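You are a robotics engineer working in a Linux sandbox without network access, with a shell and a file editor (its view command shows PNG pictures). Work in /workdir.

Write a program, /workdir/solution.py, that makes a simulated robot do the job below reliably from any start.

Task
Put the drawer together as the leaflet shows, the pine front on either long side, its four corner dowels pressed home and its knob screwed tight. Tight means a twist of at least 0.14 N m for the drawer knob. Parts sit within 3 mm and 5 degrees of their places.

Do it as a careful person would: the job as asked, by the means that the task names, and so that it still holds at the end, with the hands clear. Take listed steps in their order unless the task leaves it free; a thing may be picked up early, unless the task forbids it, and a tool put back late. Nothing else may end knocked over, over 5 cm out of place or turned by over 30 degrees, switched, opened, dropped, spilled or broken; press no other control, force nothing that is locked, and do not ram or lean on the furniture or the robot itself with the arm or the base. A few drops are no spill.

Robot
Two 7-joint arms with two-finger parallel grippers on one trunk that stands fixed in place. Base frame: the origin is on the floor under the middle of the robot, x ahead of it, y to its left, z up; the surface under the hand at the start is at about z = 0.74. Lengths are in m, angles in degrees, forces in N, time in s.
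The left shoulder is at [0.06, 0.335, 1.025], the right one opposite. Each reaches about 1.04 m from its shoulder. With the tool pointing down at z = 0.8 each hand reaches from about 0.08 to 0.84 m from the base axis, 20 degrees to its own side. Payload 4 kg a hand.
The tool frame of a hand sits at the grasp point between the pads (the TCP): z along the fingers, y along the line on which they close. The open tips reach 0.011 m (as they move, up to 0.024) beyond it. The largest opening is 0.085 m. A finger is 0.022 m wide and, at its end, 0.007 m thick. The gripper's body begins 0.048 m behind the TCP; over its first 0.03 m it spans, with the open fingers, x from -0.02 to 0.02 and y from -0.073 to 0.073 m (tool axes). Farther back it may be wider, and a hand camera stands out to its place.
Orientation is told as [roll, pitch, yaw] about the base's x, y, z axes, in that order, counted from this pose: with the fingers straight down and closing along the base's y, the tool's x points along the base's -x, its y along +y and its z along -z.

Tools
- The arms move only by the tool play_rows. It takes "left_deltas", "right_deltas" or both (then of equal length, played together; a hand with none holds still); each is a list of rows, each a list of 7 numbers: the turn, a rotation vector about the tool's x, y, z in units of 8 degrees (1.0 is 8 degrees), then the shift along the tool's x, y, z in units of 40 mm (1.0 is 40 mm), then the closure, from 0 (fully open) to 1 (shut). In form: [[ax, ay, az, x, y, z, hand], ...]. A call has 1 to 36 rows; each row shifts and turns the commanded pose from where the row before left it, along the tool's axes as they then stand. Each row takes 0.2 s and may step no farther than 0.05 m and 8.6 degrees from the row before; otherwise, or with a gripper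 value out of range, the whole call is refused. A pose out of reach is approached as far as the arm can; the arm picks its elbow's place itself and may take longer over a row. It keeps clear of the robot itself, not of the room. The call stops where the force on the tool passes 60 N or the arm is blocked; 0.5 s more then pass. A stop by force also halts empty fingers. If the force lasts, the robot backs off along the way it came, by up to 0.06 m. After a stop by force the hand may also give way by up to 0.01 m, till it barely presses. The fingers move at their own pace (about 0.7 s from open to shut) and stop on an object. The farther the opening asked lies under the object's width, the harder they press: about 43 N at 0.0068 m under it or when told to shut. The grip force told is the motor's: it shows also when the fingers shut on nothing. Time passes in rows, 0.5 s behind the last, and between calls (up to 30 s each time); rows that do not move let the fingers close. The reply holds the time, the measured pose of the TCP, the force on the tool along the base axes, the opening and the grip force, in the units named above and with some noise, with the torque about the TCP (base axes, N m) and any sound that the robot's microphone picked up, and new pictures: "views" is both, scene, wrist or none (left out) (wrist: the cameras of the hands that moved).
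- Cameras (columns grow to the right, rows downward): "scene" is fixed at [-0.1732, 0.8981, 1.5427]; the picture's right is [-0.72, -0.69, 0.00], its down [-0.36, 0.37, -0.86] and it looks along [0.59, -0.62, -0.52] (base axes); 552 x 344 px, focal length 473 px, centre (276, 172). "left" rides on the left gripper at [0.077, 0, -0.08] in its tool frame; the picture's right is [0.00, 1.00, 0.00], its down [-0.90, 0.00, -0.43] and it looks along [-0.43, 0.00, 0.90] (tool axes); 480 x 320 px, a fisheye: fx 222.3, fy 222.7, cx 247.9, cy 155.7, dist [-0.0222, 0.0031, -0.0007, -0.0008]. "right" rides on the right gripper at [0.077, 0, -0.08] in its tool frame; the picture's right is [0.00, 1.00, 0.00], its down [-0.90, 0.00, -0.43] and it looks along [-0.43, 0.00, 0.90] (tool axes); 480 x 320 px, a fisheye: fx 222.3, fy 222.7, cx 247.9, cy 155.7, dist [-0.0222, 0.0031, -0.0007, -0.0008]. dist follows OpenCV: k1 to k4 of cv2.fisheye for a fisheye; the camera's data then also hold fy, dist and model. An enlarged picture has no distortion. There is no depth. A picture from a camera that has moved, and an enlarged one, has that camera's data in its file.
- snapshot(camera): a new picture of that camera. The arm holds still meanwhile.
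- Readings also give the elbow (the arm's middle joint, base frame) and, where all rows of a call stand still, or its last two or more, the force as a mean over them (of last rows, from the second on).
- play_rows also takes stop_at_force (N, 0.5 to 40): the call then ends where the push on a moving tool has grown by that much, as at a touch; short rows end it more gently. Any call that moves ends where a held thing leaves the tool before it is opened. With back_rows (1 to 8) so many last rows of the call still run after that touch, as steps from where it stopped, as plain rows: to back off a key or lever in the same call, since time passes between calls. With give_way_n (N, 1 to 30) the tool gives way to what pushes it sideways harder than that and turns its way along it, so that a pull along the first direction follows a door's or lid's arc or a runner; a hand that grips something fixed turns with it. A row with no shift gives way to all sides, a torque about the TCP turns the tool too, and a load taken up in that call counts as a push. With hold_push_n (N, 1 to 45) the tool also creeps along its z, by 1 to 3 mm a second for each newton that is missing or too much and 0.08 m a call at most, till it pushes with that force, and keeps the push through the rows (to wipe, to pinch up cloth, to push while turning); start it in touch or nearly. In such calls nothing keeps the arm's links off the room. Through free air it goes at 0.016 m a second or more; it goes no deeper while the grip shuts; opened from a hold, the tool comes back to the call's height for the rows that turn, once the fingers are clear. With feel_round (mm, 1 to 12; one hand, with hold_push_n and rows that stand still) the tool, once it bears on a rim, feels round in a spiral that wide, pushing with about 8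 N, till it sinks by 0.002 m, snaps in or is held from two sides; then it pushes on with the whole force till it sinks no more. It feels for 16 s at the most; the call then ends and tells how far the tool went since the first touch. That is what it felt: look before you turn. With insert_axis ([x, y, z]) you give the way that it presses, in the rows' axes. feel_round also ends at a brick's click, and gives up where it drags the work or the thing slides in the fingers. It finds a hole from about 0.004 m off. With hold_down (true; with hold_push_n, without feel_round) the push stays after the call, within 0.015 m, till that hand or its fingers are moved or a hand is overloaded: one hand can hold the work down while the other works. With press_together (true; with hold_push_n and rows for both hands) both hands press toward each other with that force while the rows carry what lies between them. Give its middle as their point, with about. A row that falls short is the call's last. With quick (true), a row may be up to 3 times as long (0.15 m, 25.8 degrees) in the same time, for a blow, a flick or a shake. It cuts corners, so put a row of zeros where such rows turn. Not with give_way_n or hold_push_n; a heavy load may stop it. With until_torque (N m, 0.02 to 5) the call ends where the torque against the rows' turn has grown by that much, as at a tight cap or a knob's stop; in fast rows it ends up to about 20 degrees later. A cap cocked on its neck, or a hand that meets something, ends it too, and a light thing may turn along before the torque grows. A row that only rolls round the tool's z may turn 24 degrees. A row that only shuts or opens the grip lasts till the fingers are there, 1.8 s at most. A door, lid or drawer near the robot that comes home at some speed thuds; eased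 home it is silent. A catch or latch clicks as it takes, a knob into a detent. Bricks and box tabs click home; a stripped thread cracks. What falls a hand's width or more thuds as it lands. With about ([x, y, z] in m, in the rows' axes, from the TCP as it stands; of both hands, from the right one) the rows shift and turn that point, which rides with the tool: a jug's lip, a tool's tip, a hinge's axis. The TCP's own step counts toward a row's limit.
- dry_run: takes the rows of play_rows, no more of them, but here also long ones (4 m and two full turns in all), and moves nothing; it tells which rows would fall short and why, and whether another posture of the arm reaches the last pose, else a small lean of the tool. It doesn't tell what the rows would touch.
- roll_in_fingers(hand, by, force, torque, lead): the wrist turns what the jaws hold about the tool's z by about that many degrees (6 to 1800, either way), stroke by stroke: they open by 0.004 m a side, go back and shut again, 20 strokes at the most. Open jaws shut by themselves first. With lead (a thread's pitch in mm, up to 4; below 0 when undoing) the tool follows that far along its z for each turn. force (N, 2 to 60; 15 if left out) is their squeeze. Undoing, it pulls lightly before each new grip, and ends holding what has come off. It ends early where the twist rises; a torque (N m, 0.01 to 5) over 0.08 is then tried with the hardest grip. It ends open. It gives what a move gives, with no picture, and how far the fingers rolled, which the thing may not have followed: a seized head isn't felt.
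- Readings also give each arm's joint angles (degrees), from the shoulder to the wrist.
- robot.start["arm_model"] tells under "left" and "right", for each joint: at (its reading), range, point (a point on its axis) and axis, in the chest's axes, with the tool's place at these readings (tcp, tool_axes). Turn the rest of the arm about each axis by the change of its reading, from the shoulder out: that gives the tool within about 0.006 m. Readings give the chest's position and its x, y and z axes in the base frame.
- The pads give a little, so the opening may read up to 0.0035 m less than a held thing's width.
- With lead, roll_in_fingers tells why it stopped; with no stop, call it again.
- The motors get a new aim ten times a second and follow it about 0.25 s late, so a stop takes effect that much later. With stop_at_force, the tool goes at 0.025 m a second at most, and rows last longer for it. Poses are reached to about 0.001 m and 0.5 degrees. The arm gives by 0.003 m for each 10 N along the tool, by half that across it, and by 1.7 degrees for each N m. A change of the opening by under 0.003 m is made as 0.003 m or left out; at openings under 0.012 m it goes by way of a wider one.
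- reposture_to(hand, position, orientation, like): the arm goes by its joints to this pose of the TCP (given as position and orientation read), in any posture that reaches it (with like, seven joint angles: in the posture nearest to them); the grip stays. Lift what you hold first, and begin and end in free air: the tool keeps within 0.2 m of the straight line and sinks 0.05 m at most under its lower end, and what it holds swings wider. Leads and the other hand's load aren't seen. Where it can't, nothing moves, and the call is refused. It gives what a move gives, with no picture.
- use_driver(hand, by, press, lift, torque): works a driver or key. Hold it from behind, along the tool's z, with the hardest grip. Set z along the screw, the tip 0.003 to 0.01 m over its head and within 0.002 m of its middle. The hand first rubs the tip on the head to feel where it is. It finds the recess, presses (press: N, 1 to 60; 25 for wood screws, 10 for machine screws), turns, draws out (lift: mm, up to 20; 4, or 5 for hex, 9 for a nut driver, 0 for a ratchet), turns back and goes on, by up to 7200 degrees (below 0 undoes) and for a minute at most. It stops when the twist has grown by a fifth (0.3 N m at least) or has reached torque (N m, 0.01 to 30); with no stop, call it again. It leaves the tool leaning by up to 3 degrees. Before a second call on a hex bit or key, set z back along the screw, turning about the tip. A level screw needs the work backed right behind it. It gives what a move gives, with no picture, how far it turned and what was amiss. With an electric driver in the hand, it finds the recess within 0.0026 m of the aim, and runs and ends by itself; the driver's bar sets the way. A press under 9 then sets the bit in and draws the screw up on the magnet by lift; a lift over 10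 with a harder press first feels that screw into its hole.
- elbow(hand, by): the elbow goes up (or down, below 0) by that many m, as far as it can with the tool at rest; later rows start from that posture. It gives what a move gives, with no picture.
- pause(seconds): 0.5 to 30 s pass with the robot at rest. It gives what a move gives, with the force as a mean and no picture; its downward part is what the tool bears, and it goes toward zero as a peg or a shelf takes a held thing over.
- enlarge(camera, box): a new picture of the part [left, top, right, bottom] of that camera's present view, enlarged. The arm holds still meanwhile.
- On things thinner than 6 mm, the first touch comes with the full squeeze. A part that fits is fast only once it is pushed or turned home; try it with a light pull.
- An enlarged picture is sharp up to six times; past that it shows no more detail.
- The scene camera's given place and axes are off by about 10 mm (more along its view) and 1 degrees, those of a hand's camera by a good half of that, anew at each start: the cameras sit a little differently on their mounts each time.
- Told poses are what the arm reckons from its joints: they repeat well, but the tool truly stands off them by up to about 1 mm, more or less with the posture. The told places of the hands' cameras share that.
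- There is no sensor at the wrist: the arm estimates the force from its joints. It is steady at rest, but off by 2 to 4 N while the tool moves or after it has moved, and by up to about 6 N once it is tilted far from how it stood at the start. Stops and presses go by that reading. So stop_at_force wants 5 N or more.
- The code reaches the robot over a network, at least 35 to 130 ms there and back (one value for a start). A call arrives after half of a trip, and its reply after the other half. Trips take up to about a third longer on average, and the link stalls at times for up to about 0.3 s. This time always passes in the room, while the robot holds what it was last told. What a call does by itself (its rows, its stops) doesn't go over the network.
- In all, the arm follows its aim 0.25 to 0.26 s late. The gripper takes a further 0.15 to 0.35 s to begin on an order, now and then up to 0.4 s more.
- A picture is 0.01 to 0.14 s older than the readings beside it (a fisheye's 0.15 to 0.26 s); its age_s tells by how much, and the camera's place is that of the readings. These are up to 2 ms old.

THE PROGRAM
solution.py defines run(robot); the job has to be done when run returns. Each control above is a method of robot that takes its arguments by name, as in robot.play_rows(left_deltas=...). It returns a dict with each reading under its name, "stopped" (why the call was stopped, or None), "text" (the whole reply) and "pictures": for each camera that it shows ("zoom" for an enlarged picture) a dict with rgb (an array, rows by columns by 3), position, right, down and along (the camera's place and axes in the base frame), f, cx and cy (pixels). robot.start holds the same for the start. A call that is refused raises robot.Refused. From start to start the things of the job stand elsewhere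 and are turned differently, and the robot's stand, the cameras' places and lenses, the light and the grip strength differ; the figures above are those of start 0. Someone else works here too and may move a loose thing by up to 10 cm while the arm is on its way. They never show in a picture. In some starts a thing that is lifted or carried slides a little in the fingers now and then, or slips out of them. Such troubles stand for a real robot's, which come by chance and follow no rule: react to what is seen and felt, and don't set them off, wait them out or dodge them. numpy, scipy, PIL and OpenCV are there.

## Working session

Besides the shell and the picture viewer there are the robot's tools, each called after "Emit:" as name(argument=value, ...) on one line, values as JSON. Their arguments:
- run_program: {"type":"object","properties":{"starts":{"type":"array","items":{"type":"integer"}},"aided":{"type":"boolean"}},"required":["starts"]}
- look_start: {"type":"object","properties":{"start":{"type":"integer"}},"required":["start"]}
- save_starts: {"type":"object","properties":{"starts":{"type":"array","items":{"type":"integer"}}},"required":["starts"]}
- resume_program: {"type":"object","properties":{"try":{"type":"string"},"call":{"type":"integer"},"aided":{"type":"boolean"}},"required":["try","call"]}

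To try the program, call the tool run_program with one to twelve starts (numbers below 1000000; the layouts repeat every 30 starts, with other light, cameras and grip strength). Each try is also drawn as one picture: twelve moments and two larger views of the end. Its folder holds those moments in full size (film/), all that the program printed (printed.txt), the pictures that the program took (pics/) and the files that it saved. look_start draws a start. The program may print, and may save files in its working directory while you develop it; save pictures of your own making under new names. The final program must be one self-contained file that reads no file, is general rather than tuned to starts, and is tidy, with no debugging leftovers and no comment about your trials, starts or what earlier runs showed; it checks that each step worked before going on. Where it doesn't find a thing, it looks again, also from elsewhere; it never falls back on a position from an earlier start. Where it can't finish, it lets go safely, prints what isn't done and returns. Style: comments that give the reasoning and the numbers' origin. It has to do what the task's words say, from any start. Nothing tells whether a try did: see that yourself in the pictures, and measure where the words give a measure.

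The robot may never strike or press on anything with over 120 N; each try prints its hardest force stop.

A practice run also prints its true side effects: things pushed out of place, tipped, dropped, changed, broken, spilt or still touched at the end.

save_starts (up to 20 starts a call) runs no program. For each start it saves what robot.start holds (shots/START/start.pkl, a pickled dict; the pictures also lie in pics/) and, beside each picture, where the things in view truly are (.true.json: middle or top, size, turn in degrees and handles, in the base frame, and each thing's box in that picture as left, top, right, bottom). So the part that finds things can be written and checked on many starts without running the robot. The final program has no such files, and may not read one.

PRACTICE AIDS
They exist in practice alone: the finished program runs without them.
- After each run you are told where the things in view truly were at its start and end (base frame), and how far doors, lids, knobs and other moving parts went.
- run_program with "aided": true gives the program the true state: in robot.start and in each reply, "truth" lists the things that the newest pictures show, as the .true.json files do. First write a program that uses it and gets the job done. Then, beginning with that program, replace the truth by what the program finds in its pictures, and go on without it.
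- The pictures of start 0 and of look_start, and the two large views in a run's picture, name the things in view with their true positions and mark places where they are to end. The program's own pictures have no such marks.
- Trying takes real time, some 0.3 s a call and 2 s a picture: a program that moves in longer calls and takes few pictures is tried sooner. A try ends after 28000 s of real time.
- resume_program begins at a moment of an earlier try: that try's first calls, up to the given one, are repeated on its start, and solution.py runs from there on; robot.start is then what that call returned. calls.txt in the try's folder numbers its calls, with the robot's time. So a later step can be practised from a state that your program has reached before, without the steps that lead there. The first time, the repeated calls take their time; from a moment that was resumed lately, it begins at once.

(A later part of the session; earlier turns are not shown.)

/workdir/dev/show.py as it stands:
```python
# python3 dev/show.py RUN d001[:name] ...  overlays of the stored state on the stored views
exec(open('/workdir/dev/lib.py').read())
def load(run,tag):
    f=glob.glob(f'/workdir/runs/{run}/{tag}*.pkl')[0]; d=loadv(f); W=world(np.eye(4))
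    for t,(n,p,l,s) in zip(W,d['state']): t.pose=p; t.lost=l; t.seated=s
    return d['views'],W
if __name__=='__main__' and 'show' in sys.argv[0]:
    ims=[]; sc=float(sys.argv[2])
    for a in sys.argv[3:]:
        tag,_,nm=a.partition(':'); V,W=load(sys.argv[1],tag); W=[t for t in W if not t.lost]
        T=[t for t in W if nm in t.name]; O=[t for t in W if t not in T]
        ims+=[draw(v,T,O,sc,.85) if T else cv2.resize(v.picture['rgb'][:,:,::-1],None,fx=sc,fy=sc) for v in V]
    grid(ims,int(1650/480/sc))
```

```bash
cd /workdir; for s in 45 57; do echo == $s; grep -v -E "sight|confirm|flips|watch|grasp|register|inspect" runs/042_start$s/log.txt | cut -c1-190; done
```

```text
== 45
[25 65s 50r]   UNWIND left [610.6  12.1 857. ] lean[-45.   -1.9] b-88 [ -7.  55. -32.  83. 151. -39. -81.]
[27 88s 64r]     reposture_to left [  41.    5.   63.  113.  175.  -65. -156.] [-33.   5. -17. 111.   2.  65.  15.] [ 0.5  1.3 -0.8  0.1  0.3 -0.4]
[50 137s 104r] cal [615.6 -89.6 764.1] x[100   0   0] z[  0   0 100] 0.08480841595063221 [-0.7  0.4 -0.1]
[50 137s 104r]  survey [ 670.9 -319.5  764.1]
[59 154s 118r]   follow racks [-0.1  0.2  0.   0.  -0.   0. ] [568.  64.  65.]
[59 154s 118r]   follow bottom [ 0.  -0.3  0.   0.   0.   0. ] [308.  84.  83.]
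[59 154s 119r]  survey [670.6 -89.5 764.1]
[69 179s 138r]   follow racks [ 0.1  0.   0.   0.  -0.   0. ] [944.  72.  72.]
[69 179s 138r]   follow bottom [ 0.2 -0.5 -0.   0.   0.   0. ] [462.  86.  88.]
[69 179s 143r]   seek trough ('[791.3 -43.3 764. ] x[ 11 -99   0] z[  0   0 100]', [426.44, 0.87]) d001_seek
[69 179s 143r]  survey [670.2 150.5 764.1]
[80 212s 169r]   follow racks [ 0.3 -0.1 -0.   0.  -0.  -0. ] [986.  66.  67.]
[80 212s 169r]   follow bottom [ 0.4 -0.1  0.   0.   0.   0.1] [283.  74.  77.]
[80 212s 170r] INSTALL right side [750.1 177.6 782.1] x[100   0   0] z[  0   0 100]
[80 212s 171r]  pick cost 4.4 w12 [7. 7.] grip [-16.1   0.   27.8] x[87  0 50] z[ 50   0 -87] | left [734.  177.6 809.9] lean[  0.1 -30. ] b-0 left [ 599.7 -198.6  815.9] lean[  0. -30.] b0
[88 230s 188r] DROP right side 0.82 [   2.2 -108.6   78.2]
[89 231s 189r] RECOVER right side Mishap('dropped')
[90 232s 191r]  survey [ 617.6 -198.5  764.1]
[100 257s 214r]   follow racks [-0.3 -0.  -0.   0.   0.   0. ] [648.  68.  69.]
[100 257s 214r]   follow bottom [-0.3 -0.3  0.   0.   0.   0.1] [386.  81.  84.]
[100 257s 218r]   seek right side NOT FOUND d002_seek
[100 257s 218r]  survey [685.6 -89.5 764.1]
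[111 291s 242r]   follow racks [-0.1 -0.1  0.   0.  -0.   0. ] [955.  75.  75.]
[111 291s 242r]   follow bottom [-0.1 -0.4  0.   0.   0.  -0. ] [438.  80.  81.]
[111 291s 246r]   seek right side ('[ 650.4 -105.6  787.7] x[100   0   0] z[  0   0 100]', [160.24, 0.75]) d003_seek
[111 291s 247r]   now right side False [ 34.8 -16.   23.6] truth []
[111 291s 247r] INSTALL right side [ 650.4 -105.6  787.7] x[100   0   0] z[  0   0 100]
[111 291s 247r]  pick cost 0.3 w12 [7. 7.] grip [-6.8  0.  25.4] x[97  0 26] z[ 26   0 -97] | right [ 643.5 -105.7  813.1] lean[  0.3 -15.1] b0 right [ 608.9 -198.6  813.5] lean[  0. -15.] b
[122 312s 269r]   follow bottom [ 0.4 -0.4 -0.  -0.  -0.   0.1] [63. 82. 90.]
[128 318s 276r]   follow bottom [ 0.4 -0.3 -0.  -0.  -0.   0.2] [49. 83. 89.]
[133 325s 286r]   let go [ 0.1 -0.3  0.1] [-1.6  0.   5.3]
[137 328s 291r]   follow bottom [ 0.4  0.  -0.  -0.   0.   0.2] [39. 82. 84.]
[137 328s 291r] INSTALL left side [750.  225.6 782.1] x[-100    0    0] z[  0   0 100]
[137 328s 291r]  pick cost 0.3 w12 [7. 7.] grip [ 6.8  0.  25.4] x[-97   0  26] z[-26   0 -97] | left [743.1 225.5 807.5] lean[  0.2 -15.1] b-0 left [608.6  19.4 813.5] lean[  0. -15.] b0
[147 345s 309r] DROP left side 0.39 [ 39.  168.9  78.9]
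[148 346s 310r] RECOVER left side Mishap('dropped')
[150 350s 312r]  survey [654.2  78.2 764.1]
[160 373s 331r]   follow racks [ 0.3  0.   0.   0.  -0.   0. ] [1124.   58.   59.]
[160 373s 331r]   follow bottom [ 0.3 -0.4 -0.   0.   0.  -0. ] [341.  72.  77.]
[160 373s 336r]   seek left side ('[711.9 197.3 779.4] x[-98 -22   0] z[-22  98   1]', [299.05, 0.84]) d007_seek
[160 373s 337r]   now left side False [ 96.3 286.9  15.3] truth []
[160 373s 337r] INSTALL left side [711.9 197.3 779.4] x[-98 -22   0] z[-22  98   1]
[160 373s 338r]  pick cost 0.8 w48 [7.] grip [-38.8   9.6  -0. ] x[-97  26   0] z[-26 -97   0] | left [749.8 205.8 789. ] lean[  3.9 -14.5] b13
[167 392s 354r]  handover cost 0.5 grip [ 6.7  0.  27.5] x[-87   0  50] z[-50   0 -87] | left [388.3 -89.9 806.4] lean[-17.  -19.7] b-183 right [ 428.2 -115.8  832.1] lean[54.7 22.1] b-133 |
[186 439s 413r]   follow bottom [ 0.5  1.  -0.   0.   0.  -0. ] [92. 58. 84.]
[190 442s 416r]   follow bottom [ 0.   0.1 -0.   0.   0.   0. ] [93. 82. 82.]
[192 445s 421r]   let go [ 0.6 -0.3 -0.7] [-1.  -1.8  2.5]
[196 448s 425r]   follow bottom [-0.1  0.9 -0.   0.   0.   0.2] [87. 74. 80.]
[196 448s 425r] INSTALL back [ 670.8 -329.5  782.1] x[100   0   0] z[  0   0 100]
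[196 448s 426r]  pick cost 0.8 w12 [7. 7.] grip [-6.9  0.  25.6] x[97  0 26] z[ 26   0 -97] | right [ 663.9 -329.5  807.7] lean[  0.1 -15.1] b0 right [680.1 -95.4 813.7] lean[15.  0.] b90
[204 463s 439r] DROP back 0.32 [  59.  -138.    89.4]
[205 464s 440r] RECOVER back Mishap('dropped')
[207 468s 442r]  survey [ 675.2 -226.4  764.1]
[216 483s 454r]   follow racks [-0.2 -0.1  0.   0.  -0.   0. ] [685.  61.  61.]
[216 483s 455r]   follow bottom [-0.3 -0.8  0.  -0.  -0.  -0. ] [514.  67.  77.]
[216 483s 461r]   seek back ('[ 668.3 -265.2  826.4] x[87 49  0] z[  0   1 100]', [361.04, 0.78]) d013_seek
[216 483s 461r]   now back False [  52.5 -175.8   62.3] truth [[0.052, -0.177, 0.062]]
[216 483s 461r] INSTALL back [ 668.3 -265.2  826.4] x[87 49  0] z[  0   1 100]
[216 483s 461r]  pick cost 0.8 w12 [7. 7.] grip [-6.9  0.  25.6] x[97  0 26] z[ 26   0 -97] | right [ 662.3 -268.4  852. ] lean[  7.  -13.3] b30 right [679.9 -96.2 813.7] lean[15.  0.] b90
[227 514s 489r]   follow bottom [ 0.4  0.5 -0.   0.  -0.   0.2] [202.  61.  65.]
[230 516s 492r]   follow bottom [ 0.3  0.3 -0.   0.   0.   0.2] [197.  62.  64.]
[235 525s 504r]   let go [ 0.2  0.3 -0.1] [-1.3 -0.1  3.8]
[239 528s 508r]   follow bottom [ 0.   0.3 -0.   0.   0.   0.1] [145.  58.  59.]
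[239 528s 508r] INSTALL front [ 670.9 -399.5  773.3] x[100   0   0] z[  0 100  -2]
[239 528s 510r]  pick cost 0.9 w48 [7.] grip [-63.3 -20.    0. ] x[ 97 -26   0] z[26 97  0] | right [ 607.5 -399.3  793.1] lean[ -0.9 -15.1] b0
[247 543s 523r]  handover cost 0.4 grip [-0.2  0.  31.5] x[97  0 26] z[ 26   0 -97] | right [382.5 -95.9 908. ] lean[41.6  7.8] b-28 left [441.6 -68.4 874.4] lean[-44.8  18.9] b14 | left [55
[263 575s 564r] DROP front 0.47 [-116.    1.   90.]
[264 576s 565r] RECOVER front Mishap('dropped')
[265 578s 566r]  survey [499.8 -88.5 764.1]
[274 600s 583r]   follow racks [-0.1  0.1  0.   0.   0.  -0.1] [425.  53.  53.]
[274 600s 583r]   follow bottom [ 0.   0.3  0.  -0.  -0.  -0. ] [770.  63.  65.]
[274 600s 588r]   seek front ('[ 464.3 -118.3  765.3] x[ 88 -46  11] z[-42 -87 -26]', [439.9, 0.83]) d019_seek
[274 600s 588r]   now front False [-151.6  -28.9    1.2] truth [[-0.151, -0.028, -0.004]]
[274 600s 588r] INSTALL front [ 464.3 -118.3  765.3] x[ 88 -46  11] z[-42 -87 -26]
[274 600s 589r]  pick cost 1.1 w48 [7.] grip [64.  13.1 -0. ] x[100   0   0] z[   0 -100    0] | right [ 517.9 -150.1  784.9] lean[ 10.5 -12.4] b-27
[281 621s 606r]  handover cost 0.4 grip [-0.2  0.  31.5] x[97  0 26] z[ 26   0 -97] | right [ 370.5 -124.7  812.3] lean[45.4  9.8] b209 left [412.3 -71.5 838.8] lean[-42.  -11.5] b-167 | lef
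[284 633s 623r]   UNWIND right [ 370.2 -124.4  812.6] lean[45.5  9.7] b209 [-44.  70. -68. 123.  35.  27. 174.]
[287 644s 640r]     reposture_to right [-58.   7. -45. 110.   5.  65.  11.] [-32.   4. -16. 111.   2.  64.  15.] [-0.2  0.5  1.5 -0.5 -0.1 -0. ]
[290 654s 655r]   UNWIND right [ 369.9 -124.4  813. ] lean[45.7  9.7] b209 [-44.  70. -68. 123.  35.  27. 174.]
[293 665s 671r]     reposture_to right [-57.   7. -44. 110.   6.  65.  11.] [-36.   5. -21. 111.   2.  64.  15.] [-1.4 -0.5 -0.1  0.  -0.2 -0.5]
[298 685s 700r]   UNWIND left [386.5  22.1 941.3] lean[-41.7 -11.1] b-167 [-26.  31. -63. 129. -36.   7. 175.]
[300 693s 711r]     reposture_to left [-46.   5. -31. 111.   3.  64.  14.] [-34.   5. -18. 111.   2.  65.  15.] [ 1.6 -0.3  1.3  0.1  0.5 -0.1]
[322 736s 768r]   follow bottom [-0.3  0.1  0.  -0.  -0.  -0. ] [197.  74.  76.]
[325 738s 772r]   follow bottom [-0.2  0.2  0.   0.  -0.  -0. ] [200.  75.  76.]
[330 747s 787r]   let go [ 0.8 -0.2  0.4] [0.5 0.2 3. ]
[334 750s 793r]   follow bottom [ 0.1  0.2  0.   0.  -0.  -0.1] [268.  74.  74.]
[337 761s 801r] END
== 57
[13 34s 26r]   UNWIND right [503.7  54.3 857. ] lean[-12.8 -43.1] b-16 [  85.   51.   38.   95. -151.  -33.   78.]
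[15 52s 38r]     reposture_to right [ -75.   49. -108.  110. -134.  -89.  138.] [-38.   5. -22. 111.   2.  64.  14.] [ 0.3 -0.2  0.3 -0.4  0.3 -0.1]
[56 143s 110r] cal [615.2   9.5 764.8] x[100   0   0] z[  0   0 100] 0.008641349223755816 [ 0.1 -0.1  0.3]
[56 143s 110r]  survey [ 670.2 -220.5  764.8]
[65 159s 123r]   follow racks [-0.3 -0.1  0.   0.  -0.   0.1] [555.  71.  72.]
[65 159s 123r]   follow bottom [-0.1  0.   0.   0.   0.   0. ] [313.  79.  79.]
[65 159s 129r]   seek back NOT FOUND d001_seek
[65 159s 129r]  survey [670.2   9.5 764.8]
[75 190s 152r]   follow racks [-0.1  0.1 -0.   0.   0.  -0. ] [978.  71.  71.]
[75 190s 152r]   follow bottom [-0.2  0.   0.   0.   0.  -0. ] [448.  89.  90.]
[75 190s 158r]   seek back ('[512.1  -1.4 780.1] x[ -9 100   0] z[  1   0 100]', [398.41, 0.88]) d002_seek
[75 190s 158r]  survey [670.1 249.5 764.8]
[86 223s 183r]   follow racks [-0.3 -0.  -0.  -0.  -0.  -0. ] [959.  72.  73.]
[86 223s 183r]   follow bottom [-0.3 -0.1  0.   0.   0.  -0. ] [318.  78.  81.]
[86 223s 185r] INSTALL right side [750.1 276.8 782.8] x[100   0   0] z[  0  -1 100]
[86 223s 185r]  pick cost 1.1 w12 [7. 7.] grip [-6.7  0.  27.5] x[87  0 50] z[ 50   0 -87] | left [743.4 276.6 810.3] lean[  0.4 -30. ] b-0 left [608.5 -99.5 816.4] lean[  0. -30.] b0
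[95 240s 201r] DROP right side 0.13 [ 94.3 155.9  78.2]
[96 242s 202r] RECOVER right side Mishap('dropped')
[97 243s 203r]  survey [709.5 164.6 764.8]
[108 268s 223r]   follow racks [-0.4  0.1 -0.  -0.  -0.  -0. ] [1080.   58.   61.]
[108 268s 223r]   follow bottom [-0.6 -0.2  0.   0.   0.  -0. ] [331.  70.  78.]
[108 268s 228r]   seek right side ('[748.3 256.2 779.9] x[100  -3   0] z[  -3 -100   -1]', [286.92, 0.84]) d003_seek
[108 268s 228r]   now right side False [133.7 246.8  15.1] truth []
[108 268s 228r] INSTALL right side [748.3 256.2 779.9] x[100  -3   0] z[  -3 -100   -1]
[108 268s 228r]  pick cost 0.8 w48 [7.] grip [-54.9  19.3  -0. ] x[97 26  0] z[ 26 -97   0] | left [693.5 257.7 799.3] lean[ -0.1 -14.9] b-2
[117 289s 244r]  handover cost 0.3 grip [ 1.5  0.  25.5] x[97  0 26] z[ 26   0 -97] | left [389.6  24.4 872.7] lean[-40.8  14.9] b17 right [435.5  -9.7 842.3] lean[46.   8.9] b-24 | right [6
[137 323s 293r]   follow bottom [ 0.5  0.1  0.   0.  -0.   0.2] [87. 88. 91.]
[143 328s 300r]   follow bottom [0.6 0.4 0.  0.  0.  0.2] [91. 79. 89.]
[146 333s 308r]   let go [ 0.2 -0.  -0.1] [-1.1  1.7  3.3]
[150 335s 312r]   follow bottom [ 0.4 -0.   0.   0.  -0.   0.1] [37. 78. 88.]
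[150 335s 313r] INSTALL left side [750.  324.5 782.9] x[-100    0    0] z[  0   0 100]
[150 335s 313r]  pick cost 0.3 w12 [7. 7.] grip [ 6.8  0.  25.4] x[-97   0  26] z[-26   0 -97] | left [743.2 324.5 808.3] lean[  0. -15.] b0 left [607.8 118.4 814.3] lean[ -0. -15.] b-0
[159 351s 329r] DROP left side 0.58 [ 19.7 139.7  79.3]
[160 352s 329r] RECOVER left side Mishap('dropped')
[162 356s 332r]  survey [633.9 148.  764.8]
[173 381s 351r]   follow racks [-0.1  0.  -0.  -0.   0.   0. ] [1082.   68.   68.]
[173 381s 351r]   follow bottom [ 0.3  0.2  0.   0.   0.  -0. ] [394.  82.  84.]
[173 381s 355r]   seek left side ('[675.4 208.4 797.5] x[-94  34   0] z[-16 -43  89]', [246.97, 0.83]) d009_seek
[173 381s 356r]   now left side False [ 60.8 199.   32.7] truth []
[173 381s 356r] INSTALL left side [675.4 208.4 797.5] x[-94  34   0] z[-16 -43  89]
[173 381s 356r]  pick cost 1.2 w12 [7. 7.] grip [ 6.8  0.  25.4] x[-97   0  26] z[-26   0 -97] | left [665.  199.7 820.1] lean[ 19.7 -23.8] b-24 left [607.8 118.4 814.3] lean[ -0. -15.] b-0
[184 406s 382r]   follow bottom [ 0.4 -0.3  0.  -0.   0.   0. ] [59. 77. 94.]
[187 407s 385r]   follow bottom [ 0.5 -0.3  0.  -0.   0.  -0.1] [57. 81. 94.]
[189 411s 391r]   let go [ 0.1  0.3 -1. ] [ 0.1 -0.1  2.2]
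[193 413s 394r]   follow bottom [ 0.6 -0.  -0.  -0.   0.  -0. ] [35. 63. 94.]
[193 413s 395r] INSTALL back [512.1  -1.4 780.1] x[ -9 100   0] z[  1   0 100]
[193 413s 396r]  pick cost 1.6 w12 [7. 7.] grip [ 6.7  0.  27.6] x[-87   0  50] z[-50   0 -87] | left [511.7   5.3 807.7] lean[-30.   -2.2] b-85 left [678.6  16.1 816.5] lean[-30.   0.] b-90
[204 436s 412r] DROP back 0.95 [64.6  1.  62.7]
[205 437s 414r] RECOVER back Mishap('dropped')
[206 439s 415r]  survey [678.9  10.3 764.8]
[216 465s 433r]   follow racks [-0.2  0.1 -0.   0.   0.  -0. ] [851.  68.  69.]
[216 465s 433r]   follow bottom [ 0.3  0.5 -0.   0.   0.  -0.1] [722.  68.  70.]
[216 465s 439r]   seek back ('[599.7   7.9 825.6] x[ -3  99 -11] z[ 0 11 99]', [282.25, 0.87]) d013_seek
[216 465s 439r]   now back False [-14.9  -1.4  60.7] truth [[-0.015, -0.001, 0.06]]
[216 465s 439r] INSTALL back [599.7   7.9 825.6] x[ -3  99 -11] z[ 0 11 99]
[216 465s 439r]  pick cost 1.1 w12 [7. 7.] grip [-6.7  0.  27.6] x[87  0 50] z[ 50   0 -87] | right [599.8   4.4 853.8] lean[23.6  0.6] b92 right [678.6   2.6 816.5] lean[30. -0.] b90
[227 494s 471r]   follow bottom [-0.1  0.2 -0.   0.  -0.   0. ] [243.  84.  84.]
[231 496s 477r]   follow bottom [-0.1  0.2 -0.   0.  -0.   0. ] [232.  84.  85.]
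[236 504s 487r]    stop right stopped in row 10 (right hand): the force on the tool changed by as much as F [ 0.2 -0.2 -0.3] w 11.9
[238 504s 488r]   follow bottom [-0.2  0.5 -0.  -0.  -0.   0.1] [202.  84.  87.]
[239 522s 540r]     the right tool went since the first touch: [0.0087, -0.0025, -0.0088]
[240 523s 545r]    stop right stopped in row 5 (right hand): the force on the tool changed by as much as  F [ 0.3  0.7 -1.9] w 11.9
[242 523s 546r]   follow bottom [-0.1  1.2 -0.  -0.  -0.  -0. ] [228.  62.  83.]
[249 530s 562r]   follow bottom [-0.1 -2.4 -0.  -0.  -0.  -0.2] [239.  38.  43.]
[255 535s 576r]   follow bottom [-0.5 -2.2 -0.   0.  -0.  -0.2] [231.  44.  49.]
[261 540s 590r]   follow bottom [-2.2 -1.9 -0.   0.  -0.  -0.4] [237.  33.  55.]
[267 545s 603r]   follow bottom [-3.3  0.  -0.  -0.  -0.  -0.3] [247.  30.  58.]
[272 554s 624r]    stop right stopped in row 13 (right hand): the force on the tool changed by as much as F [ 7.2  1.  -1.8] w 17.1
[274 554s 625r]   follow bottom [-5.9  0.4 -0.  -0.  -0.  -0.9] [228.  37.  80.]
[275 561s 644r]    stop right stopped in row 2 (right hand): it sank and bears again, or is held from two F [ 0.9 -0.2 -1.6] w 11.9
[275 561s 644r]     the right tool went since the first touch: [0.0164, -0.0011, -0.0081]
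[276 562s 646r]   let go [27.6 -3.5 -6.6] [ 1.2 -1.1  0.8]
[280 565s 651r]   follow bottom [ 0.1 -0.1 -0.  -0.  -0.   0. ] [222.  80.  81.]
[280 565s 651r] RECOVER back Mishap('the back is not in its place')
[282 569s 653r]  survey [667.7   9.8 764.8]
[293 596s 673r]   follow racks [ 0.5  0.3  0.   0.  -0.  -1.2] [786.  21.  28.]
[293 596s 673r]   follow bottom [-0.2 -1.   0.  -0.   0.   1.2] [748.  45.  85.]
[293 596s 679r]   seek back ('[691.1   6.  783.8] x[13 99 -4] z[  1   4 100]', [392.23, 0.87]) d024_seek
[293 596s 683r]   seek trough ('[754.1   7.1 764.3] x[  2 100   0] z[  0   0 100]', [403.23, 0.92]) d025_seek
[293 596s 683r]   now back False [87.7 -4.6 19. ] truth [[0.088, -0.005, 0.018]]
[293 596s 683r] INSTALL back [691.1   6.  783.8] x[13 99 -4] z[  1   4 100]
[293 596s 683r]  pick cost 1.2 w12 [7. 7.] grip [-6.7  0.  27.6] x[87  0 50] z[ 50   0 -87] | right [690.4   0.3 811.7] lean[27.7 -3.6] b82 right [667.1   1.9 816.5] lean[30.  -0.9] b88
[304 623s 707r]   follow bottom [ 0.2  0.1 -0.   0.  -0.   0.1] [199.  83.  83.]
[310 629s 714r]   follow bottom [ 0.1 -0.1 -0.   0.  -0.   0.2] [181.  79.  81.]
[315 638s 727r]   let go [0.1 0.4 0.5] [-1.1  0.6  3.6]
[319 640s 731r]   follow bottom [ 0.2  0.1 -0.   0.  -0.   0.3] [164.  80.  82.]
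[319 640s 731r] INSTALL front [ 664.3 -301.3  774. ] x[100  -2   0] z[  2 100  -2]
[319 640s 733r]  pick cost 0.9 w48 [7.] grip [-70.3 -15.1   0. ] x[ 97 -26   0] z[26 97  0] | right [ 594.  -299.5  789.1] lean[ -1.4 -14.9] b-1
[327 656s 748r]  handover cost 0.3 grip [-0.2  0.  31.5] x[97  0 26] z[ 26   0 -97] | right [375.5  12.1 911.5] lean[41.6  7.8] b-28 left [441.8  35.1 876.7] lean[-44.8  18.9] b14 | left [53
[344 688s 791r] DROP front 0.53 [-105.3    3.    90.3]
[345 689s 791r] RECOVER front Mishap('dropped')
[346 690s 793r]  survey [498.   14.  764.8]
[354 704s 805r]   follow racks [ 3.4  0.3 -0.  -0.   0.   0.3] [262.  29.  28.]
[354 704s 805r]   follow bottom [ 0.3 -0.1  0.  -0.   0.   0.3] [786.  71.  78.]
[354 704s 811r]   seek front ('[447.2 -11.2 760.4] x[ 78 -62  10] z[-61 -79  -5]', [439.18, 0.88]) d031_seek
[354 704s 811r]   now front False [-156.4  -21.6   -4.4] truth [[-0.156, -0.02, -0.011]]
[354 704s 811r] INSTALL front [447.2 -11.2 760.4] x[ 78 -62  10] z[-61 -79  -5]
[354 704s 812r]  pick cost 1.0 w48 [7.] grip [-64.   13.1  -0. ] x[-100    0    0] z[   0 -100    0] | right [395.8  28.5 767.2] lean[-1.1 -6.3] b142
[362 728s 831r]    stop right stopped in row 2 (right hand): the held thing left the tool; the commanded  F [ 0.8  2.  -0.9] w 37.1
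[362 728s 831r] RECOVER front Mishap('the right hand was stopped: stopped in row 2 (right hand): the held thing left the tool; the commanded pose is now the measured one')
[363 729s 832r]  set down right [ 457.9 -160.8  769.4] lean[3.  5.4] b-58
[366 740s 841r]   let go [-116.2 -118.7  -27.8] [1.  1.7 0.8]
[369 744s 844r]  survey [ 423.4 -106.8  764.8]
[377 765s 860r]   follow racks [-1.4  0.1 -0.   0.  -0.   0.1] [293.  30.  32.]
[377 765s 860r]   follow bottom [ 0.2  0.1  0.   0.  -0.   0. ] [437.  73.  74.]
[377 765s 866r]   seek front ('[448.1 -10.2 760.3] x[ 78 -62  10] z[-62 -78  -9]', [413.04, 0.87]) d032_seek
[377 765s 866r]   now front False [-155.5  -20.6   -4.5] truth [[-0.156, -0.02, -0.011]]
[377 765s 866r] INSTALL front [448.1 -10.2 760.3] x[ 78 -62  10] z[-62 -78  -9]
[377 765s 866r]  pick cost 0.8 w48 [7.] grip [55.2 10.3 -0. ] x[-97 -26   0] z[ 26 -97   0] | right [489.7 -44.6 776.1] lean[ -9.  -19.4] b141
[383 781s 881r]  handover cost 0.3 grip [-0.2  0.  31.5] x[97  0 26] z[ 26   0 -97] | right [370.3  10.  809.5] lean[25.1 -1.7] b7 left [422.1  42.  831. ] lean[-60.4   9. ] b-201 | left [53
[387 798s 902r]   UNWIND left [441.3 163.1 898.7] lean[-60.3   9. ] b-201 [-55.  83. -84. 108.  28.  49. 176.]
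[390 809s 915r]     reposture_to left [-60.   7. -48. 110.   6.  65.  10.] [-35.   5. -20. 111.   2.  64.  14.] [ 0.7  0.  -1.3 -0.   0.1  0. ]
[393 818s 926r]   UNWIND left [441.1 163.2 900.2] lean[-60.4   9.1] b-201 [-55.  83. -85. 108.  28.  49. 175.]
[396 829s 939r]     reposture_to left [-60.   7. -48. 110.   6.  65.  10.] [-32.   5. -16. 111.   1.  65.  15.] [ 0.6  0.2  0.2 -0.1  0.1  0.1]
[417 867s 989r]   follow bottom [ 0.4  0.3  0.  -0.  -0.  -0.1] [200.  76.  80.]
[422 871s 995r]   follow bottom [ 0.3  0.3 -0.  -0.   0.  -0.2] [199.  77.  78.]
[424 874s 1003r]    stop left stopped in row 7 (left hand): the force on the tool changed by as much as w F [-0.7 -0.9  0.1] w 11.9
[426 874s 1004r]   follow bottom [ 1.1  0.4 -0.   0.   0.   0.1] [196.  49.  78.]
[427 882s 1028r]    stop left stopped in row 2 (left hand): it sank and bears again, or is held from two  F [-0.9 -1.4  0.7] w 11.9
[427 882s 1028r]     the left tool went since the first touch: [0.0, 0.0004, -0.0191]
[428 883s 1031r]   let go [-0.1  0.9  0.2] [-1.8 -0.2  4.5]
[432 887s 1038r]   follow bottom [-0.9  0.3 -0.  -0.  -0.  -0.2] [217.  63.  78.]
[435 897s 1046r] END
```

```bash
cd /workdir && awk -F'[[ ]' '$2>=216 && $2<=282' runs/042_start57/log.txt | cut -c1-200; python3 dev/show.py 042_start57 1.2 d015 d016 d017 2>&1 | tail -3
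```

```text
[216 465s 433r]   follow racks [-0.2  0.1 -0.   0.   0.  -0. ] [851.  68.  69.]
[216 465s 433r]   follow bottom [ 0.3  0.5 -0.   0.   0.  -0.1] [722.  68.  70.]
[216 465s 439r]   seek back ('[599.7   7.9 825.6] x[ -3  99 -11] z[ 0 11 99]', [282.25, 0.87]) d013_seek
[216 465s 439r]   now back False [-14.9  -1.4  60.7] truth [[-0.015, -0.001, 0.06]]
[216 465s 439r] INSTALL back [599.7   7.9 825.6] x[ -3  99 -11] z[ 0 11 99]
[216 465s 439r]  pick cost 1.1 w12 [7. 7.] grip [-6.7  0.  27.6] x[87  0 50] z[ 50   0 -87] | right [599.8   4.4 853.8] lean[23.6  0.6] b92 right [678.6   2.6 816.5] lean[30. -0.] b90
[218 477s 447r]   confirm back  [ 0.1 -0.1  0.3  0.3  0.3 -0.1] [32. 82.] 
[221 482s 451r]   grasp 11.9 [-0.3  1.   0.4]
[225 494s 469r]   watch left [526.1   9.1 881.4] lean[-15.4 -42.3] b-20
[227 494s 471r]   follow bottom [-0.1  0.2 -0.   0.  -0.   0. ] [243.  84.  84.]
[227 494s 471r]   sight [ 0.1 -0.2  0.1 -0.2  0.3 -0. ] [99. 85.] rel seat [-0.8  1.  39.5] d014_sight
[227 494s 471r]   flips [34.9 10.2 21.  24.2]
[231 496s 477r]   follow bottom [-0.1  0.2 -0.   0.  -0.   0. ] [232.  84.  85.]
[231 496s 477r]   sight [ 0.2 -0.1 -0.2 -0.  -0.1 -0. ] [96. 83.] rel seat [-0.3  0.1 29.6] d015_sight
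[236 504s 487r]    stop right stopped in row 10 (right hand): the force on the tool changed by as much as F [ 0.2 -0.2 -0.3] w 11.9
[238 504s 488r]   follow bottom [-0.2  0.5 -0.  -0.  -0.   0.1] [202.  84.  87.]
[238 504s 489r]   sight [ 0.2  0.3  1.4  0.4  4.  -0.1] [82. 84.] rel seat [ 1.   0.7 15.1] d016_sight
[239 522s 540r]     the right tool went since the first touch: [0.0087, -0.0025, -0.0088]
[240 523s 545r]    stop right stopped in row 5 (right hand): the force on the tool changed by as much as  F [ 0.3  0.7 -1.9] w 11.9
[242 523s 546r]   follow bottom [-0.1  1.2 -0.  -0.  -0.  -0. ] [228.  62.  83.]
[242 523s 546r]   sight [-0.1  0.1 -0.2 -0.1 -0.1  0. ] [94. 85.] rel seat [10.4 -2.4  4. ] d017_sight
[249 530s 562r]   follow bottom [-0.1 -2.4 -0.  -0.  -0.  -0.2] [239.  38.  43.]
[249 530s 562r]   register [ 1.2  0.4 -2.8  0.   0.2  0.1] [ 0.3  1.1  0.9  0.1  0.  -0.1]
[249 530s 562r]   sight [ 0.1  0.4  2.9  0.7 -0.4 -3.9] [114.  78.] rel seat [ 3.2  0.  27.7] d018_sight
[255 535s 576r]   follow bottom [-0.5 -2.2 -0.   0.  -0.  -0.2] [231.  44.  49.]
[255 535s 576r]   register [ 1.2 -0.2 -2.6 -0.1  0.1  0. ] [-0.1 -0.4 -0.2 -0.   0.  -0. ]
[255 535s 576r]   sight [-1.5  0.7 -1.1 -0.2 -0.5 -4.5] [114.  77.] rel seat [ 1.7 -1.3 30.6] d019_sight
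[261 540s 590r]   follow bottom [-2.2 -1.9 -0.   0.  -0.  -0.4] [237.  33.  55.]
[261 540s 590r]   sight [-1.   0.5 -0.7  0.  -1.4 -3.4] [113.  74.] rel seat [ 2.9  0.  28.2] d020_sight
[267 545s 603r]   follow bottom [-3.3  0.  -0.  -0.  -0.  -0.3] [247.  30.  58.]
[267 545s 604r]   sight [ 1.7  0.5 -0.9  0.3 -1.  -3.5] [114.  75.] rel seat [ 3.2  1.1 29.6] d021_sight
[272 554s 624r]    stop right stopped in row 13 (right hand): the force on the tool changed by as much as F [ 7.2  1.  -1.8] w 17.1
[274 554s 625r]   follow bottom [-5.9  0.4 -0.  -0.  -0.  -0.9] [228.  37.  80.]
[274 554s 625r]   sight [-1.  -0.3  0.  -0.4 -0.   2.3] [113.  81.] rel seat [11.4 -2.  11.3] d022_sight
[275 561s 644r]    stop right stopped in row 2 (right hand): it sank and bears again, or is held from two F [ 0.9 -0.2 -1.6] w 11.9
[275 561s 644r]     the right tool went since the first touch: [0.0164, -0.0011, -0.0081]
[276 562s 646r]   let go [27.6 -3.5 -6.6] [ 1.2 -1.1  0.8]
[280 565s 651r]   follow bottom [ 0.1 -0.1 -0.  -0.  -0.   0. ] [222.  80.  81.]
[280 565s 651r]   inspect None [ 0.8  0.8  7.4  4.  -0.5 -0.4] [128.92, 0.29] d023_inspect
[280 565s 651r] RECOVER back Mishap('the back is not in its place')
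[282 569s 653r]  survey [667.7   9.8 764.8]
```

```bash
cd /workdir && python3 dev/show.py 042_start57 1.0 d016 d017 d018 d020 2>&1 | tail -3; python3 -c "
from PIL import Image; print(Image.open('/workdir/pics/m1.png').size)"
```

```text
(1440, 1440)
```

View /workdir/pics/m1.png

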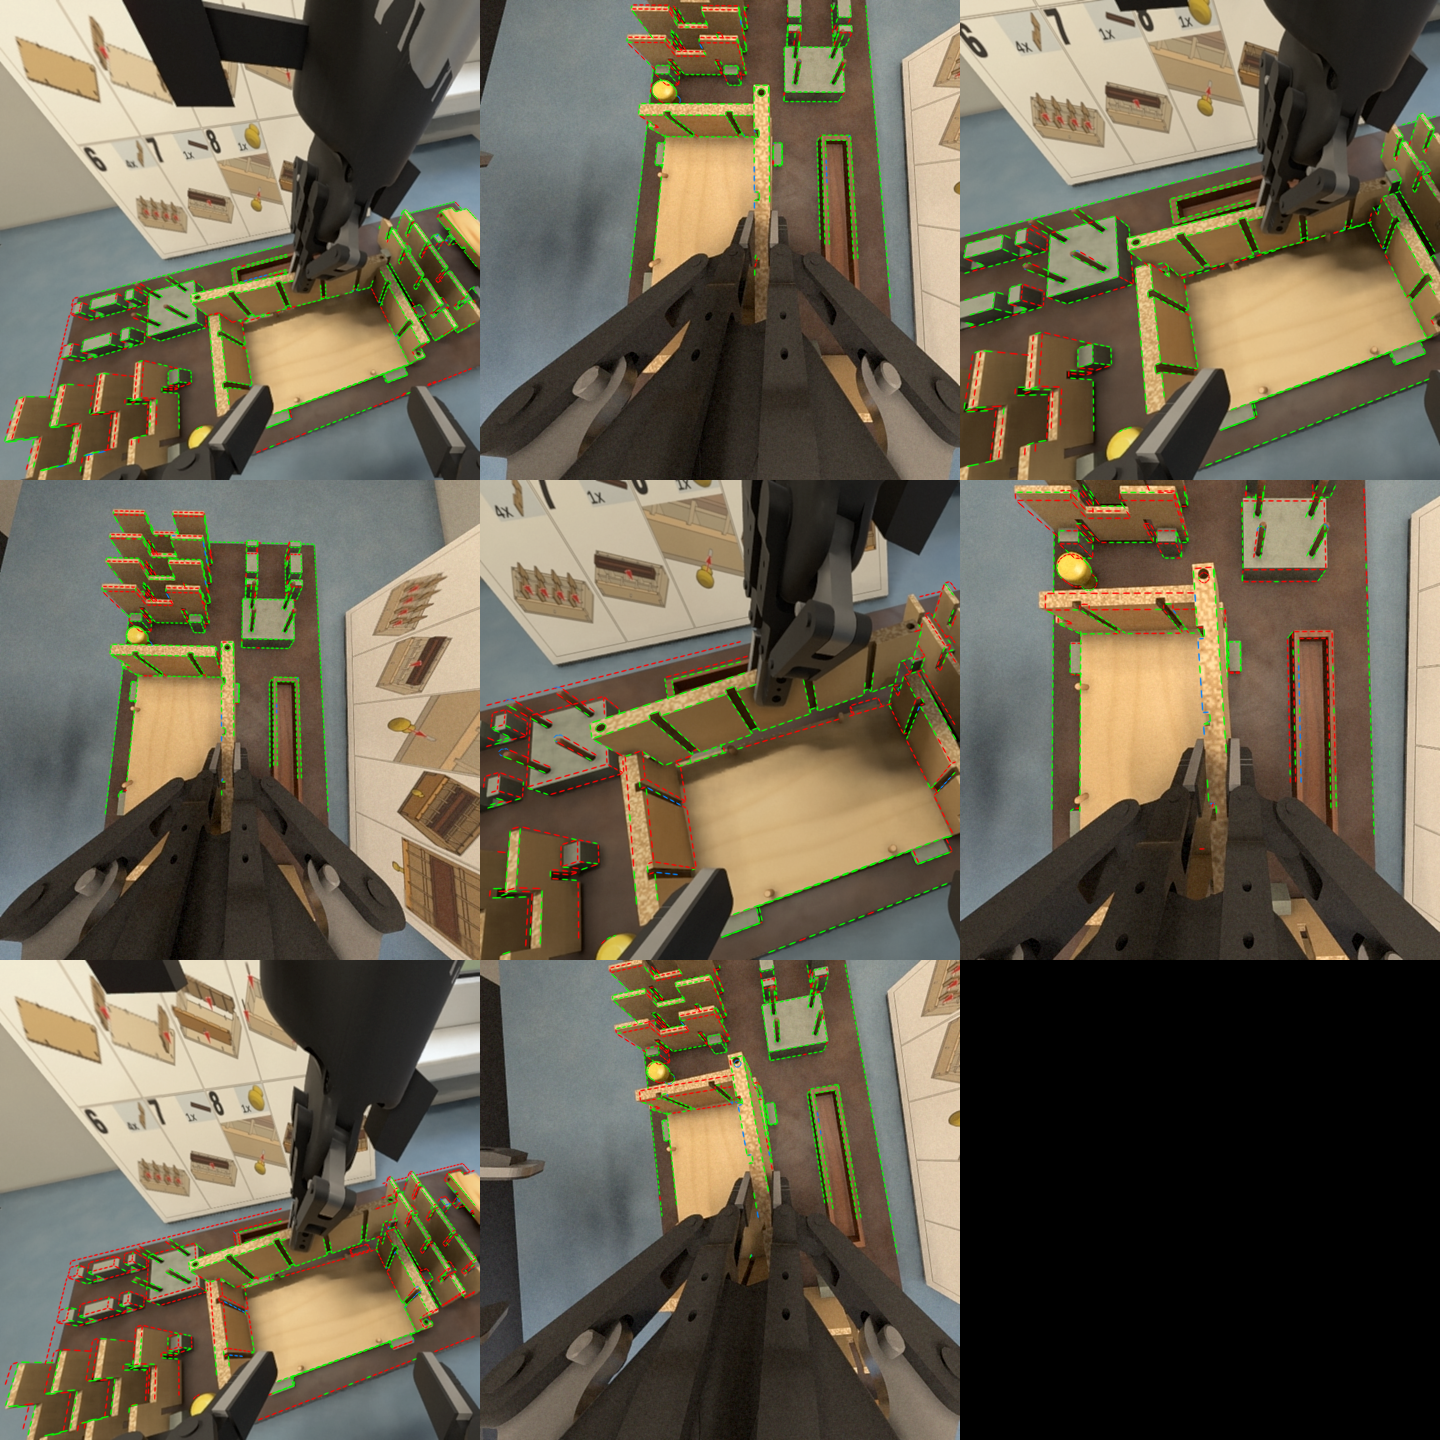

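```bash
cd /workdir && for f in runs/03[0-9]_start*/log.txt runs/04[0-9]_start*/log.txt; do awk -v f=$(dirname $f|cut -c6-) '/INSTALL/{p=$5" "$6; n++} /  sight/{s=$0} /since the first touch/{t=$0; sub(/.*touch: /,"",t); sub(/.*sight/,"",s); print f,p,t,"|",substr(s,1,80)}' $f; done | cut -c1-170; grep -c INSTALL runs/03[0-9]_start*/log.txt runs/04[0-9]_start*/log.txt | tr '\n' ' ' | sed 's/runs.//g; s/.log.txt//g'
```

```text
032_start1 right side [-0.0012, 0.0, -0.0001] | 
032_start6 short divider [0.0002, 0.0007, -0.0001] | 
034_start1 knob [588.3 [0.0047, 0.0023, 0.004] | 
038_start13 right side [0.0003, 0.0008, -0.0082] | 
038_start13 left side [0.0001, 0.0005, -0.0084] | 
038_start13 back [ [-0.0001, -0.0013, -0.0002] | 
038_start13 short divider [0.0003, -0.0003, -0.0258] | 
038_start13 short divider [-0.0005, -0.0001, -0.0003] | 
038_start13 short divider [-0.0013, -0.0003, -0.0467] | 
038_start25 back [376.3 [-0.0002, -0.0001, -0.0005] | 
039_start2 right side [-0.0008, -0.0021, -0.0102] | 
039_start2 right side [-0.002, -0.0047, -0.01] | 
039_start2 right side [0.0005, -0.001, -0.0083] | 
041_start32 short divider [-0.0009, -0.0003, -0.0207] | 
041_start45 right side [0.0001, -0.0025, -0.0001] | 
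041_start45 front [ [-0.0025, 0.0015, -0.0022] | 
041_start45 dowel 1 [0.0012, 0.0009, -0.0003] | 
041_start45 dowel 1 [0.0062, 0.0022, -0.0214] | 
041_start45 short divider [-0.0002, 0.0, -0.0215] | 
041_start55 front [ [0.0003, 0.0012, -0.0004] | 
041_start55 short divider [-0.0004, 0.0007, -0.0004] | 
041_start55 short divider [0.0049, 0.0004, -0.0118] | 
041_start57 right side [0.0, 0.0007, -0.0085] | 
041_start57 short divider [-0.002, 0.001, -0.0001] | 
041_start57 short divider [0.0018, 0.0001, -0.0004] | 
042_start57 back [599.7 [0.0087, -0.0025, -0.0088] | 
042_start57 back [599.7 [0.0164, -0.0011, -0.0081] | 
042_start57 front [448.1 [0.0, 0.0004, -0.0191] | 
030_start1:0 031_start1:0 032_start1:19 032_start6:26 033_start1:8 034_start1:1 035_start1:0 036_start1:0 037_start1:1 038_start13:18 038_start25:17 039_start16:21 039_start2:7 040_start17:0 040_start2:0 040_start21:0 040_start28:0 041_start32:19 041_start45:16 041_start55:37 041_start57:29 042_start45:8 042_start57:10 
```

```bash
cd /workdir && for r in 038_start13 038_start25 039_start2 041_start32 041_start45 041_start55 041_start57; do echo == $r; grep -E "INSTALL|sight|since the first|let go|RECOVER" runs/$r/log.txt | awk '/INSTALL/{p=$5" "$6} /since the first/{print p; print "   ",a; print "   ",b; print "   ",$0; getline; print "   ",$0} {a=b;b=$0}' | sed -E 's/\[[0-9]+ [0-9]+s [0-9]+r\] +//; s/d[0-9]+_sight//; s/the (left|right) tool went since the first touch/FEEL/' | cut -c1-110; done | head -120
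```

```text
== 038_start13
right side
    sight [-0.1 -0.   0.3  0.1 -0.  -0. ] [71. 86.] rel seat [ 0.6 -0.5 15.1] 
    sight [ 0.  -0.2 -0.6  0.3  0.2  0.2] [71. 83.] rel seat [0.2 0.  8.2] 
    FEEL: [0.0003, 0.0008, -0.0082]
    let go [0.5 0.5 0.2] [-1.9  1.9  3.9]
left side
    sight [ 0.1 -0.1 -0.4 -0.   0.1  0. ] [75. 88.] rel seat [ 0.3  0.3 15.8] 
    sight [ 0.3 -0.   0.2  0.   0.   0.1] [71. 92.] rel seat [0.4 0.3 8.3] 
    FEEL: [0.0001, 0.0005, -0.0084]
    let go [0.9 0.5 0. ] [-2.1  2.1  3.9]
back [
    sight [ 0.2 -0.1  0.4 -0.   0.1 -0. ] [111.  88.] rel seat [ 0.   0.4 28.7] 
    sight [-0.6  0.1  0.2 -0.   0.1  0.1] [85. 90.] rel seat [-0.1  0.3  7. ] 
    FEEL: [-0.0001, -0.0013, -0.0002]
    let go [-0.3 -0.5 -0.3] [0.7 1.6 1.4]
short divider
    sight [ 0.  -0.2  0.1  0.3  0.  -0. ] [66. 80.] rel seat [ 0.1  0.4 53. ] 
    sight [-0.  -0.2  0.3  0.5 -0.   0.1] [66. 79.] rel seat [ 1.  -0.1 46.4] 
    FEEL: [0.0003, -0.0003, -0.0258]
    sight [-0.1  0.2 -0.4  0.1 -0.4 -0. ] [36. 77.] rel seat [ 0.5 -0.4 20.4] 
short divider
    sight [ 0.4  0.1  0.2  0.1 -0.1  0.1] [66. 77.] rel seat [ 0.4 -0.  52.8] 
    sight [-0.2 -0.3  0.1  0.1 -0.  -0.1] [36. 78.] rel seat [ 0.3  0.5 20. ] 
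    FEEL: [-0.0005, -0.0001, -0.0003]
    let go [-0.5  0.1 -0.9] [2.  2.  8.4]
short divider
    sight [-0.1 -0.2  0.1  0.1 -0.1 -0.1] [64. 80.] rel seat [-0.2 -0.1 53.3] 
    sight [ 0.   0.3  0.   0.4 -0.1  0.1] [63. 83.] rel seat [ 1.  0. 47.] 
    FEEL: [-0.0013, -0.0003, -0.0467]
    let go [-0.  -0.2  0.1] [-1.1  3.3  5.1]
== 038_start25
back [376.3
    sight [-0.3 -0.2 -0.2 -0.1 -0.1 -0. ] [76. 87.] rel seat [-0.3 -0.1 28.9] 
    sight [-1.3 -0.1  1.6  0.3  1.2  0.2] [65. 83.] rel seat [ 0.4  0.6 19.2] 
    FEEL: [-0.0002, -0.0001, -0.0005]
    let go [-0.1  1.  -2.9] [ 0.1 -3.4  8.4]
== 039_start2
right side
    sight [ 1.7 -1.  -0.6 -0.3  0.1 -0.1] [93. 80.] rel seat [ 1.1  1.  16. ] 
    sight [-1.   2.1 -1.9 -0.1  0.2 -0.1] [90. 69.] rel seat [-1.1 -1.6 10.1] 
    FEEL: [-0.0008, -0.0021, -0.0102]
    let go [-1.9 -4.4 -0.4] [0.5 0.7 2.4]
right side
    sight [-0.3  1.4  1.3  0.5  0.3 -0.3] [96. 74.] rel seat [ 0.  -1.6 13.9] 
    sight [ 1.1  1.1 -3.  -0.3  0.3 -0.1] [89. 77.] rel seat [ 0.2 -1.1  9.8] 
    FEEL: [-0.002, -0.0047, -0.01]
    let go [-1.3 -5.4 -0.7] [-0.8 -1.5  2.6]
right side
    sight [-0.  -0.1  0.1 -0.3 -0.   0. ] [96. 87.] rel seat [ 0.  -0.1 14.7] 
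    sight [-0.   3.9 -0.5 -0.4  0.2 -0.2] [90. 70.] rel seat [ 0.3 -4.2  8.5] 
    FEEL: [0.0005, -0.001, -0.0083]
    let go [ 1.  -5.  -0.1] [-1.   2.2  1.8]
== 041_start32
short divider
    sight [ 0.2 -0.  -0.  -0.1  0.1  0.1] [42. 76.] rel seat [-0.2 -0.2 52.8] 
    sight [-0.1 -0.3  0.5  0.3  0.4  0.3] [27. 73.] rel seat [ 0.1  0.3 20.7] 
    FEEL: [-0.0009, -0.0003, -0.0207]
    let go [-0.1 -0.4 -0.3] [-0.5  0.8  3.9]
== 041_start45
right side
    sight [-0.9 -0.3 -0.8  0.7 -0.2  0.4] [53. 57.] rel seat [-1.1 -0.2 15.3] 
    sight [ 0.8  0.1  0.3  0.  -0.3 -0.3] [53. 56.] rel seat [ 1.  -1.  10.4] 
    FEEL: [0.0001, -0.0025, -0.0001]
    sight [-0.1 -0.1 -1.   0.6 -0.8 -0. ] [52. 60.] rel seat [-0.8 -3.8 11.1] 
front [
    sight [ 1.   0.1 -0.4  0.1  0.   0.1] [98. 82.] rel seat [ 0.3 -0.5 29.3] 
    sight [-0.5 -0.7 -0.1  0.1 -2.3  0. ] [97. 76.] rel seat [0.3 0.  3.1] 
    FEEL: [-0.0025, 0.0015, -0.0022]
    let go [-0.9  1.  -0.2] [-0.4 -1.2  4.1]
dowel 1
    sight [ 0.  -0.2 -0.1  0.1  0.4  0. ] [17. 58.] rel seat [ 0.3  0.4 46.8] 
    sight [-1.1  1.4 -1.2 -0.1 -0.  -0.1] [11. 68.] rel seat [-1.5  0.9 37.2] 
    FEEL: [0.0012, 0.0009, -0.0003]
    sight [-0.  -0.3 -0.3 -0.  -0.3 -0. ] [14. 66.] rel seat [ 0.7  1.1 37. ] 
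dowel 1
    sight [-1.2  1.2 -1.3  1.4  1.2 -0. ] [16. 52.] rel seat [-2.   0.7 47.3] 
    sight [ 1.3 -1.8 -1.8 -0.1  0.2  0.1] [16. 50.] rel seat [ 2.2 -0.9 42.6] 
    FEEL: [0.0062, 0.0022, -0.0214]
    sight [-2.3  1.  -1.2 -0.6  0.7 -0.2] [ 6. 69.] rel seat [ 7.4  2.2 21.4] 
short divider
    sight [-0.2  0.  -0.   0.2  0.   0.1] [54. 74.] rel seat [ 0.1 -0.2 53.6] 
    sight [-0.1 -0.5  0.4  0.5  0.2 -0.2] [28. 66.] rel seat [ 0.6 -0.2 21. ] 
    FEEL: [-0.0002, 0.0, -0.0215]
    let go [ 0.6 -0.4  0.2] [1.2 0.3 4.4]
== 041_start55
front [
    sight [-0.   0.1  0.2  0.3  0.1  0. ] [117.  87.] rel seat [-0.4  0.1 29.1] 
    sight [ 0.3  0.2 -0.5 -0.1 -0.1  0.1] [117.  84.] rel seat [ 0.4 -0.2 23.6] 
    FEEL: [0.0003, 0.0012, -0.0004]
    let go [ 0.7  0.9 -0. ] [-0.1 -2.1  5.7]
short divider
    sight [ 0.  -0.2  0.   0.1  0.2  0.1] [57. 77.] rel seat [-0.4  0.1 52.5] 
    sight [-0.2 -0.5  0.   0.2  0.2  0.1] [54. 76.] rel seat [ 0.5  0.2 45.5] 
    FEEL: [-0.0004, 0.0007, -0.0004]
    let go [-0.4  1.5 -0.3] [-0.4 -3.2 10.7]
short divider
    sight [-0.2 -0.2  0.3 -0.1  0.1 -0. ] [64. 74.] rel seat [-0.4  0.1 52.8] 
    sight [ 0.5  0.2 -0.4  0.1 -0.1  0. ] [61. 71.] rel seat [ 0.5 -0.  46.2] 
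    FEEL: [0.0049, 0.0004, -0.0118]
    sight [-0.   1.9 -2.2  0.4 -5.1 -0.6] [62. 67.] rel seat [ 3.2 -1.6 35.9] 
== 041_start57
right side
    sight [-0.4  0.1  0.3 -0.1  0.  -0. ] [54. 84.] rel seat [-0.3  0.2 14.8] 
    sight [ 0.3 -0.  -0.3  0.1 -0.1  0. ] [55. 79.] rel seat [0.4 0.  7.8] 
    FEEL: [0.0, 0.0007, -0.0085]
    let go [ 0.8  0.5 -0.8] [ 0.5 -2.6  3.6]
short divider
    sight [ 0.2 -0.2  0.   0.   0.1  0.1] [61. 74.] rel seat [-0.3  0.3 52.6] 
    sight [-0.5  0.3 -0.4  0.3  0.   0. ] [34. 75.] rel seat [ 0.2  0.2 20.1] 
    FEEL: [-0.002, 0.001, -0.0001]
    let go [-1.9  0.2 -0.1] [-0.5 -0.2  5. ]
short divider
    sight [-0.  -0.2 -0.1  0.1  0.1  0.1] [58. 82.] rel seat [-0.1 -0.  53.2] 
    sight [ 0.  -0.2  0.3  0.   0.1  0. ] [60. 80.] rel seat [ 1.   0.5 45.2] 
    FEEL: [0.0018, 0.0001, -0.0004]
    let go [ 1.9  0.1 -0.6] [-0.8  7.2  8.7]
```

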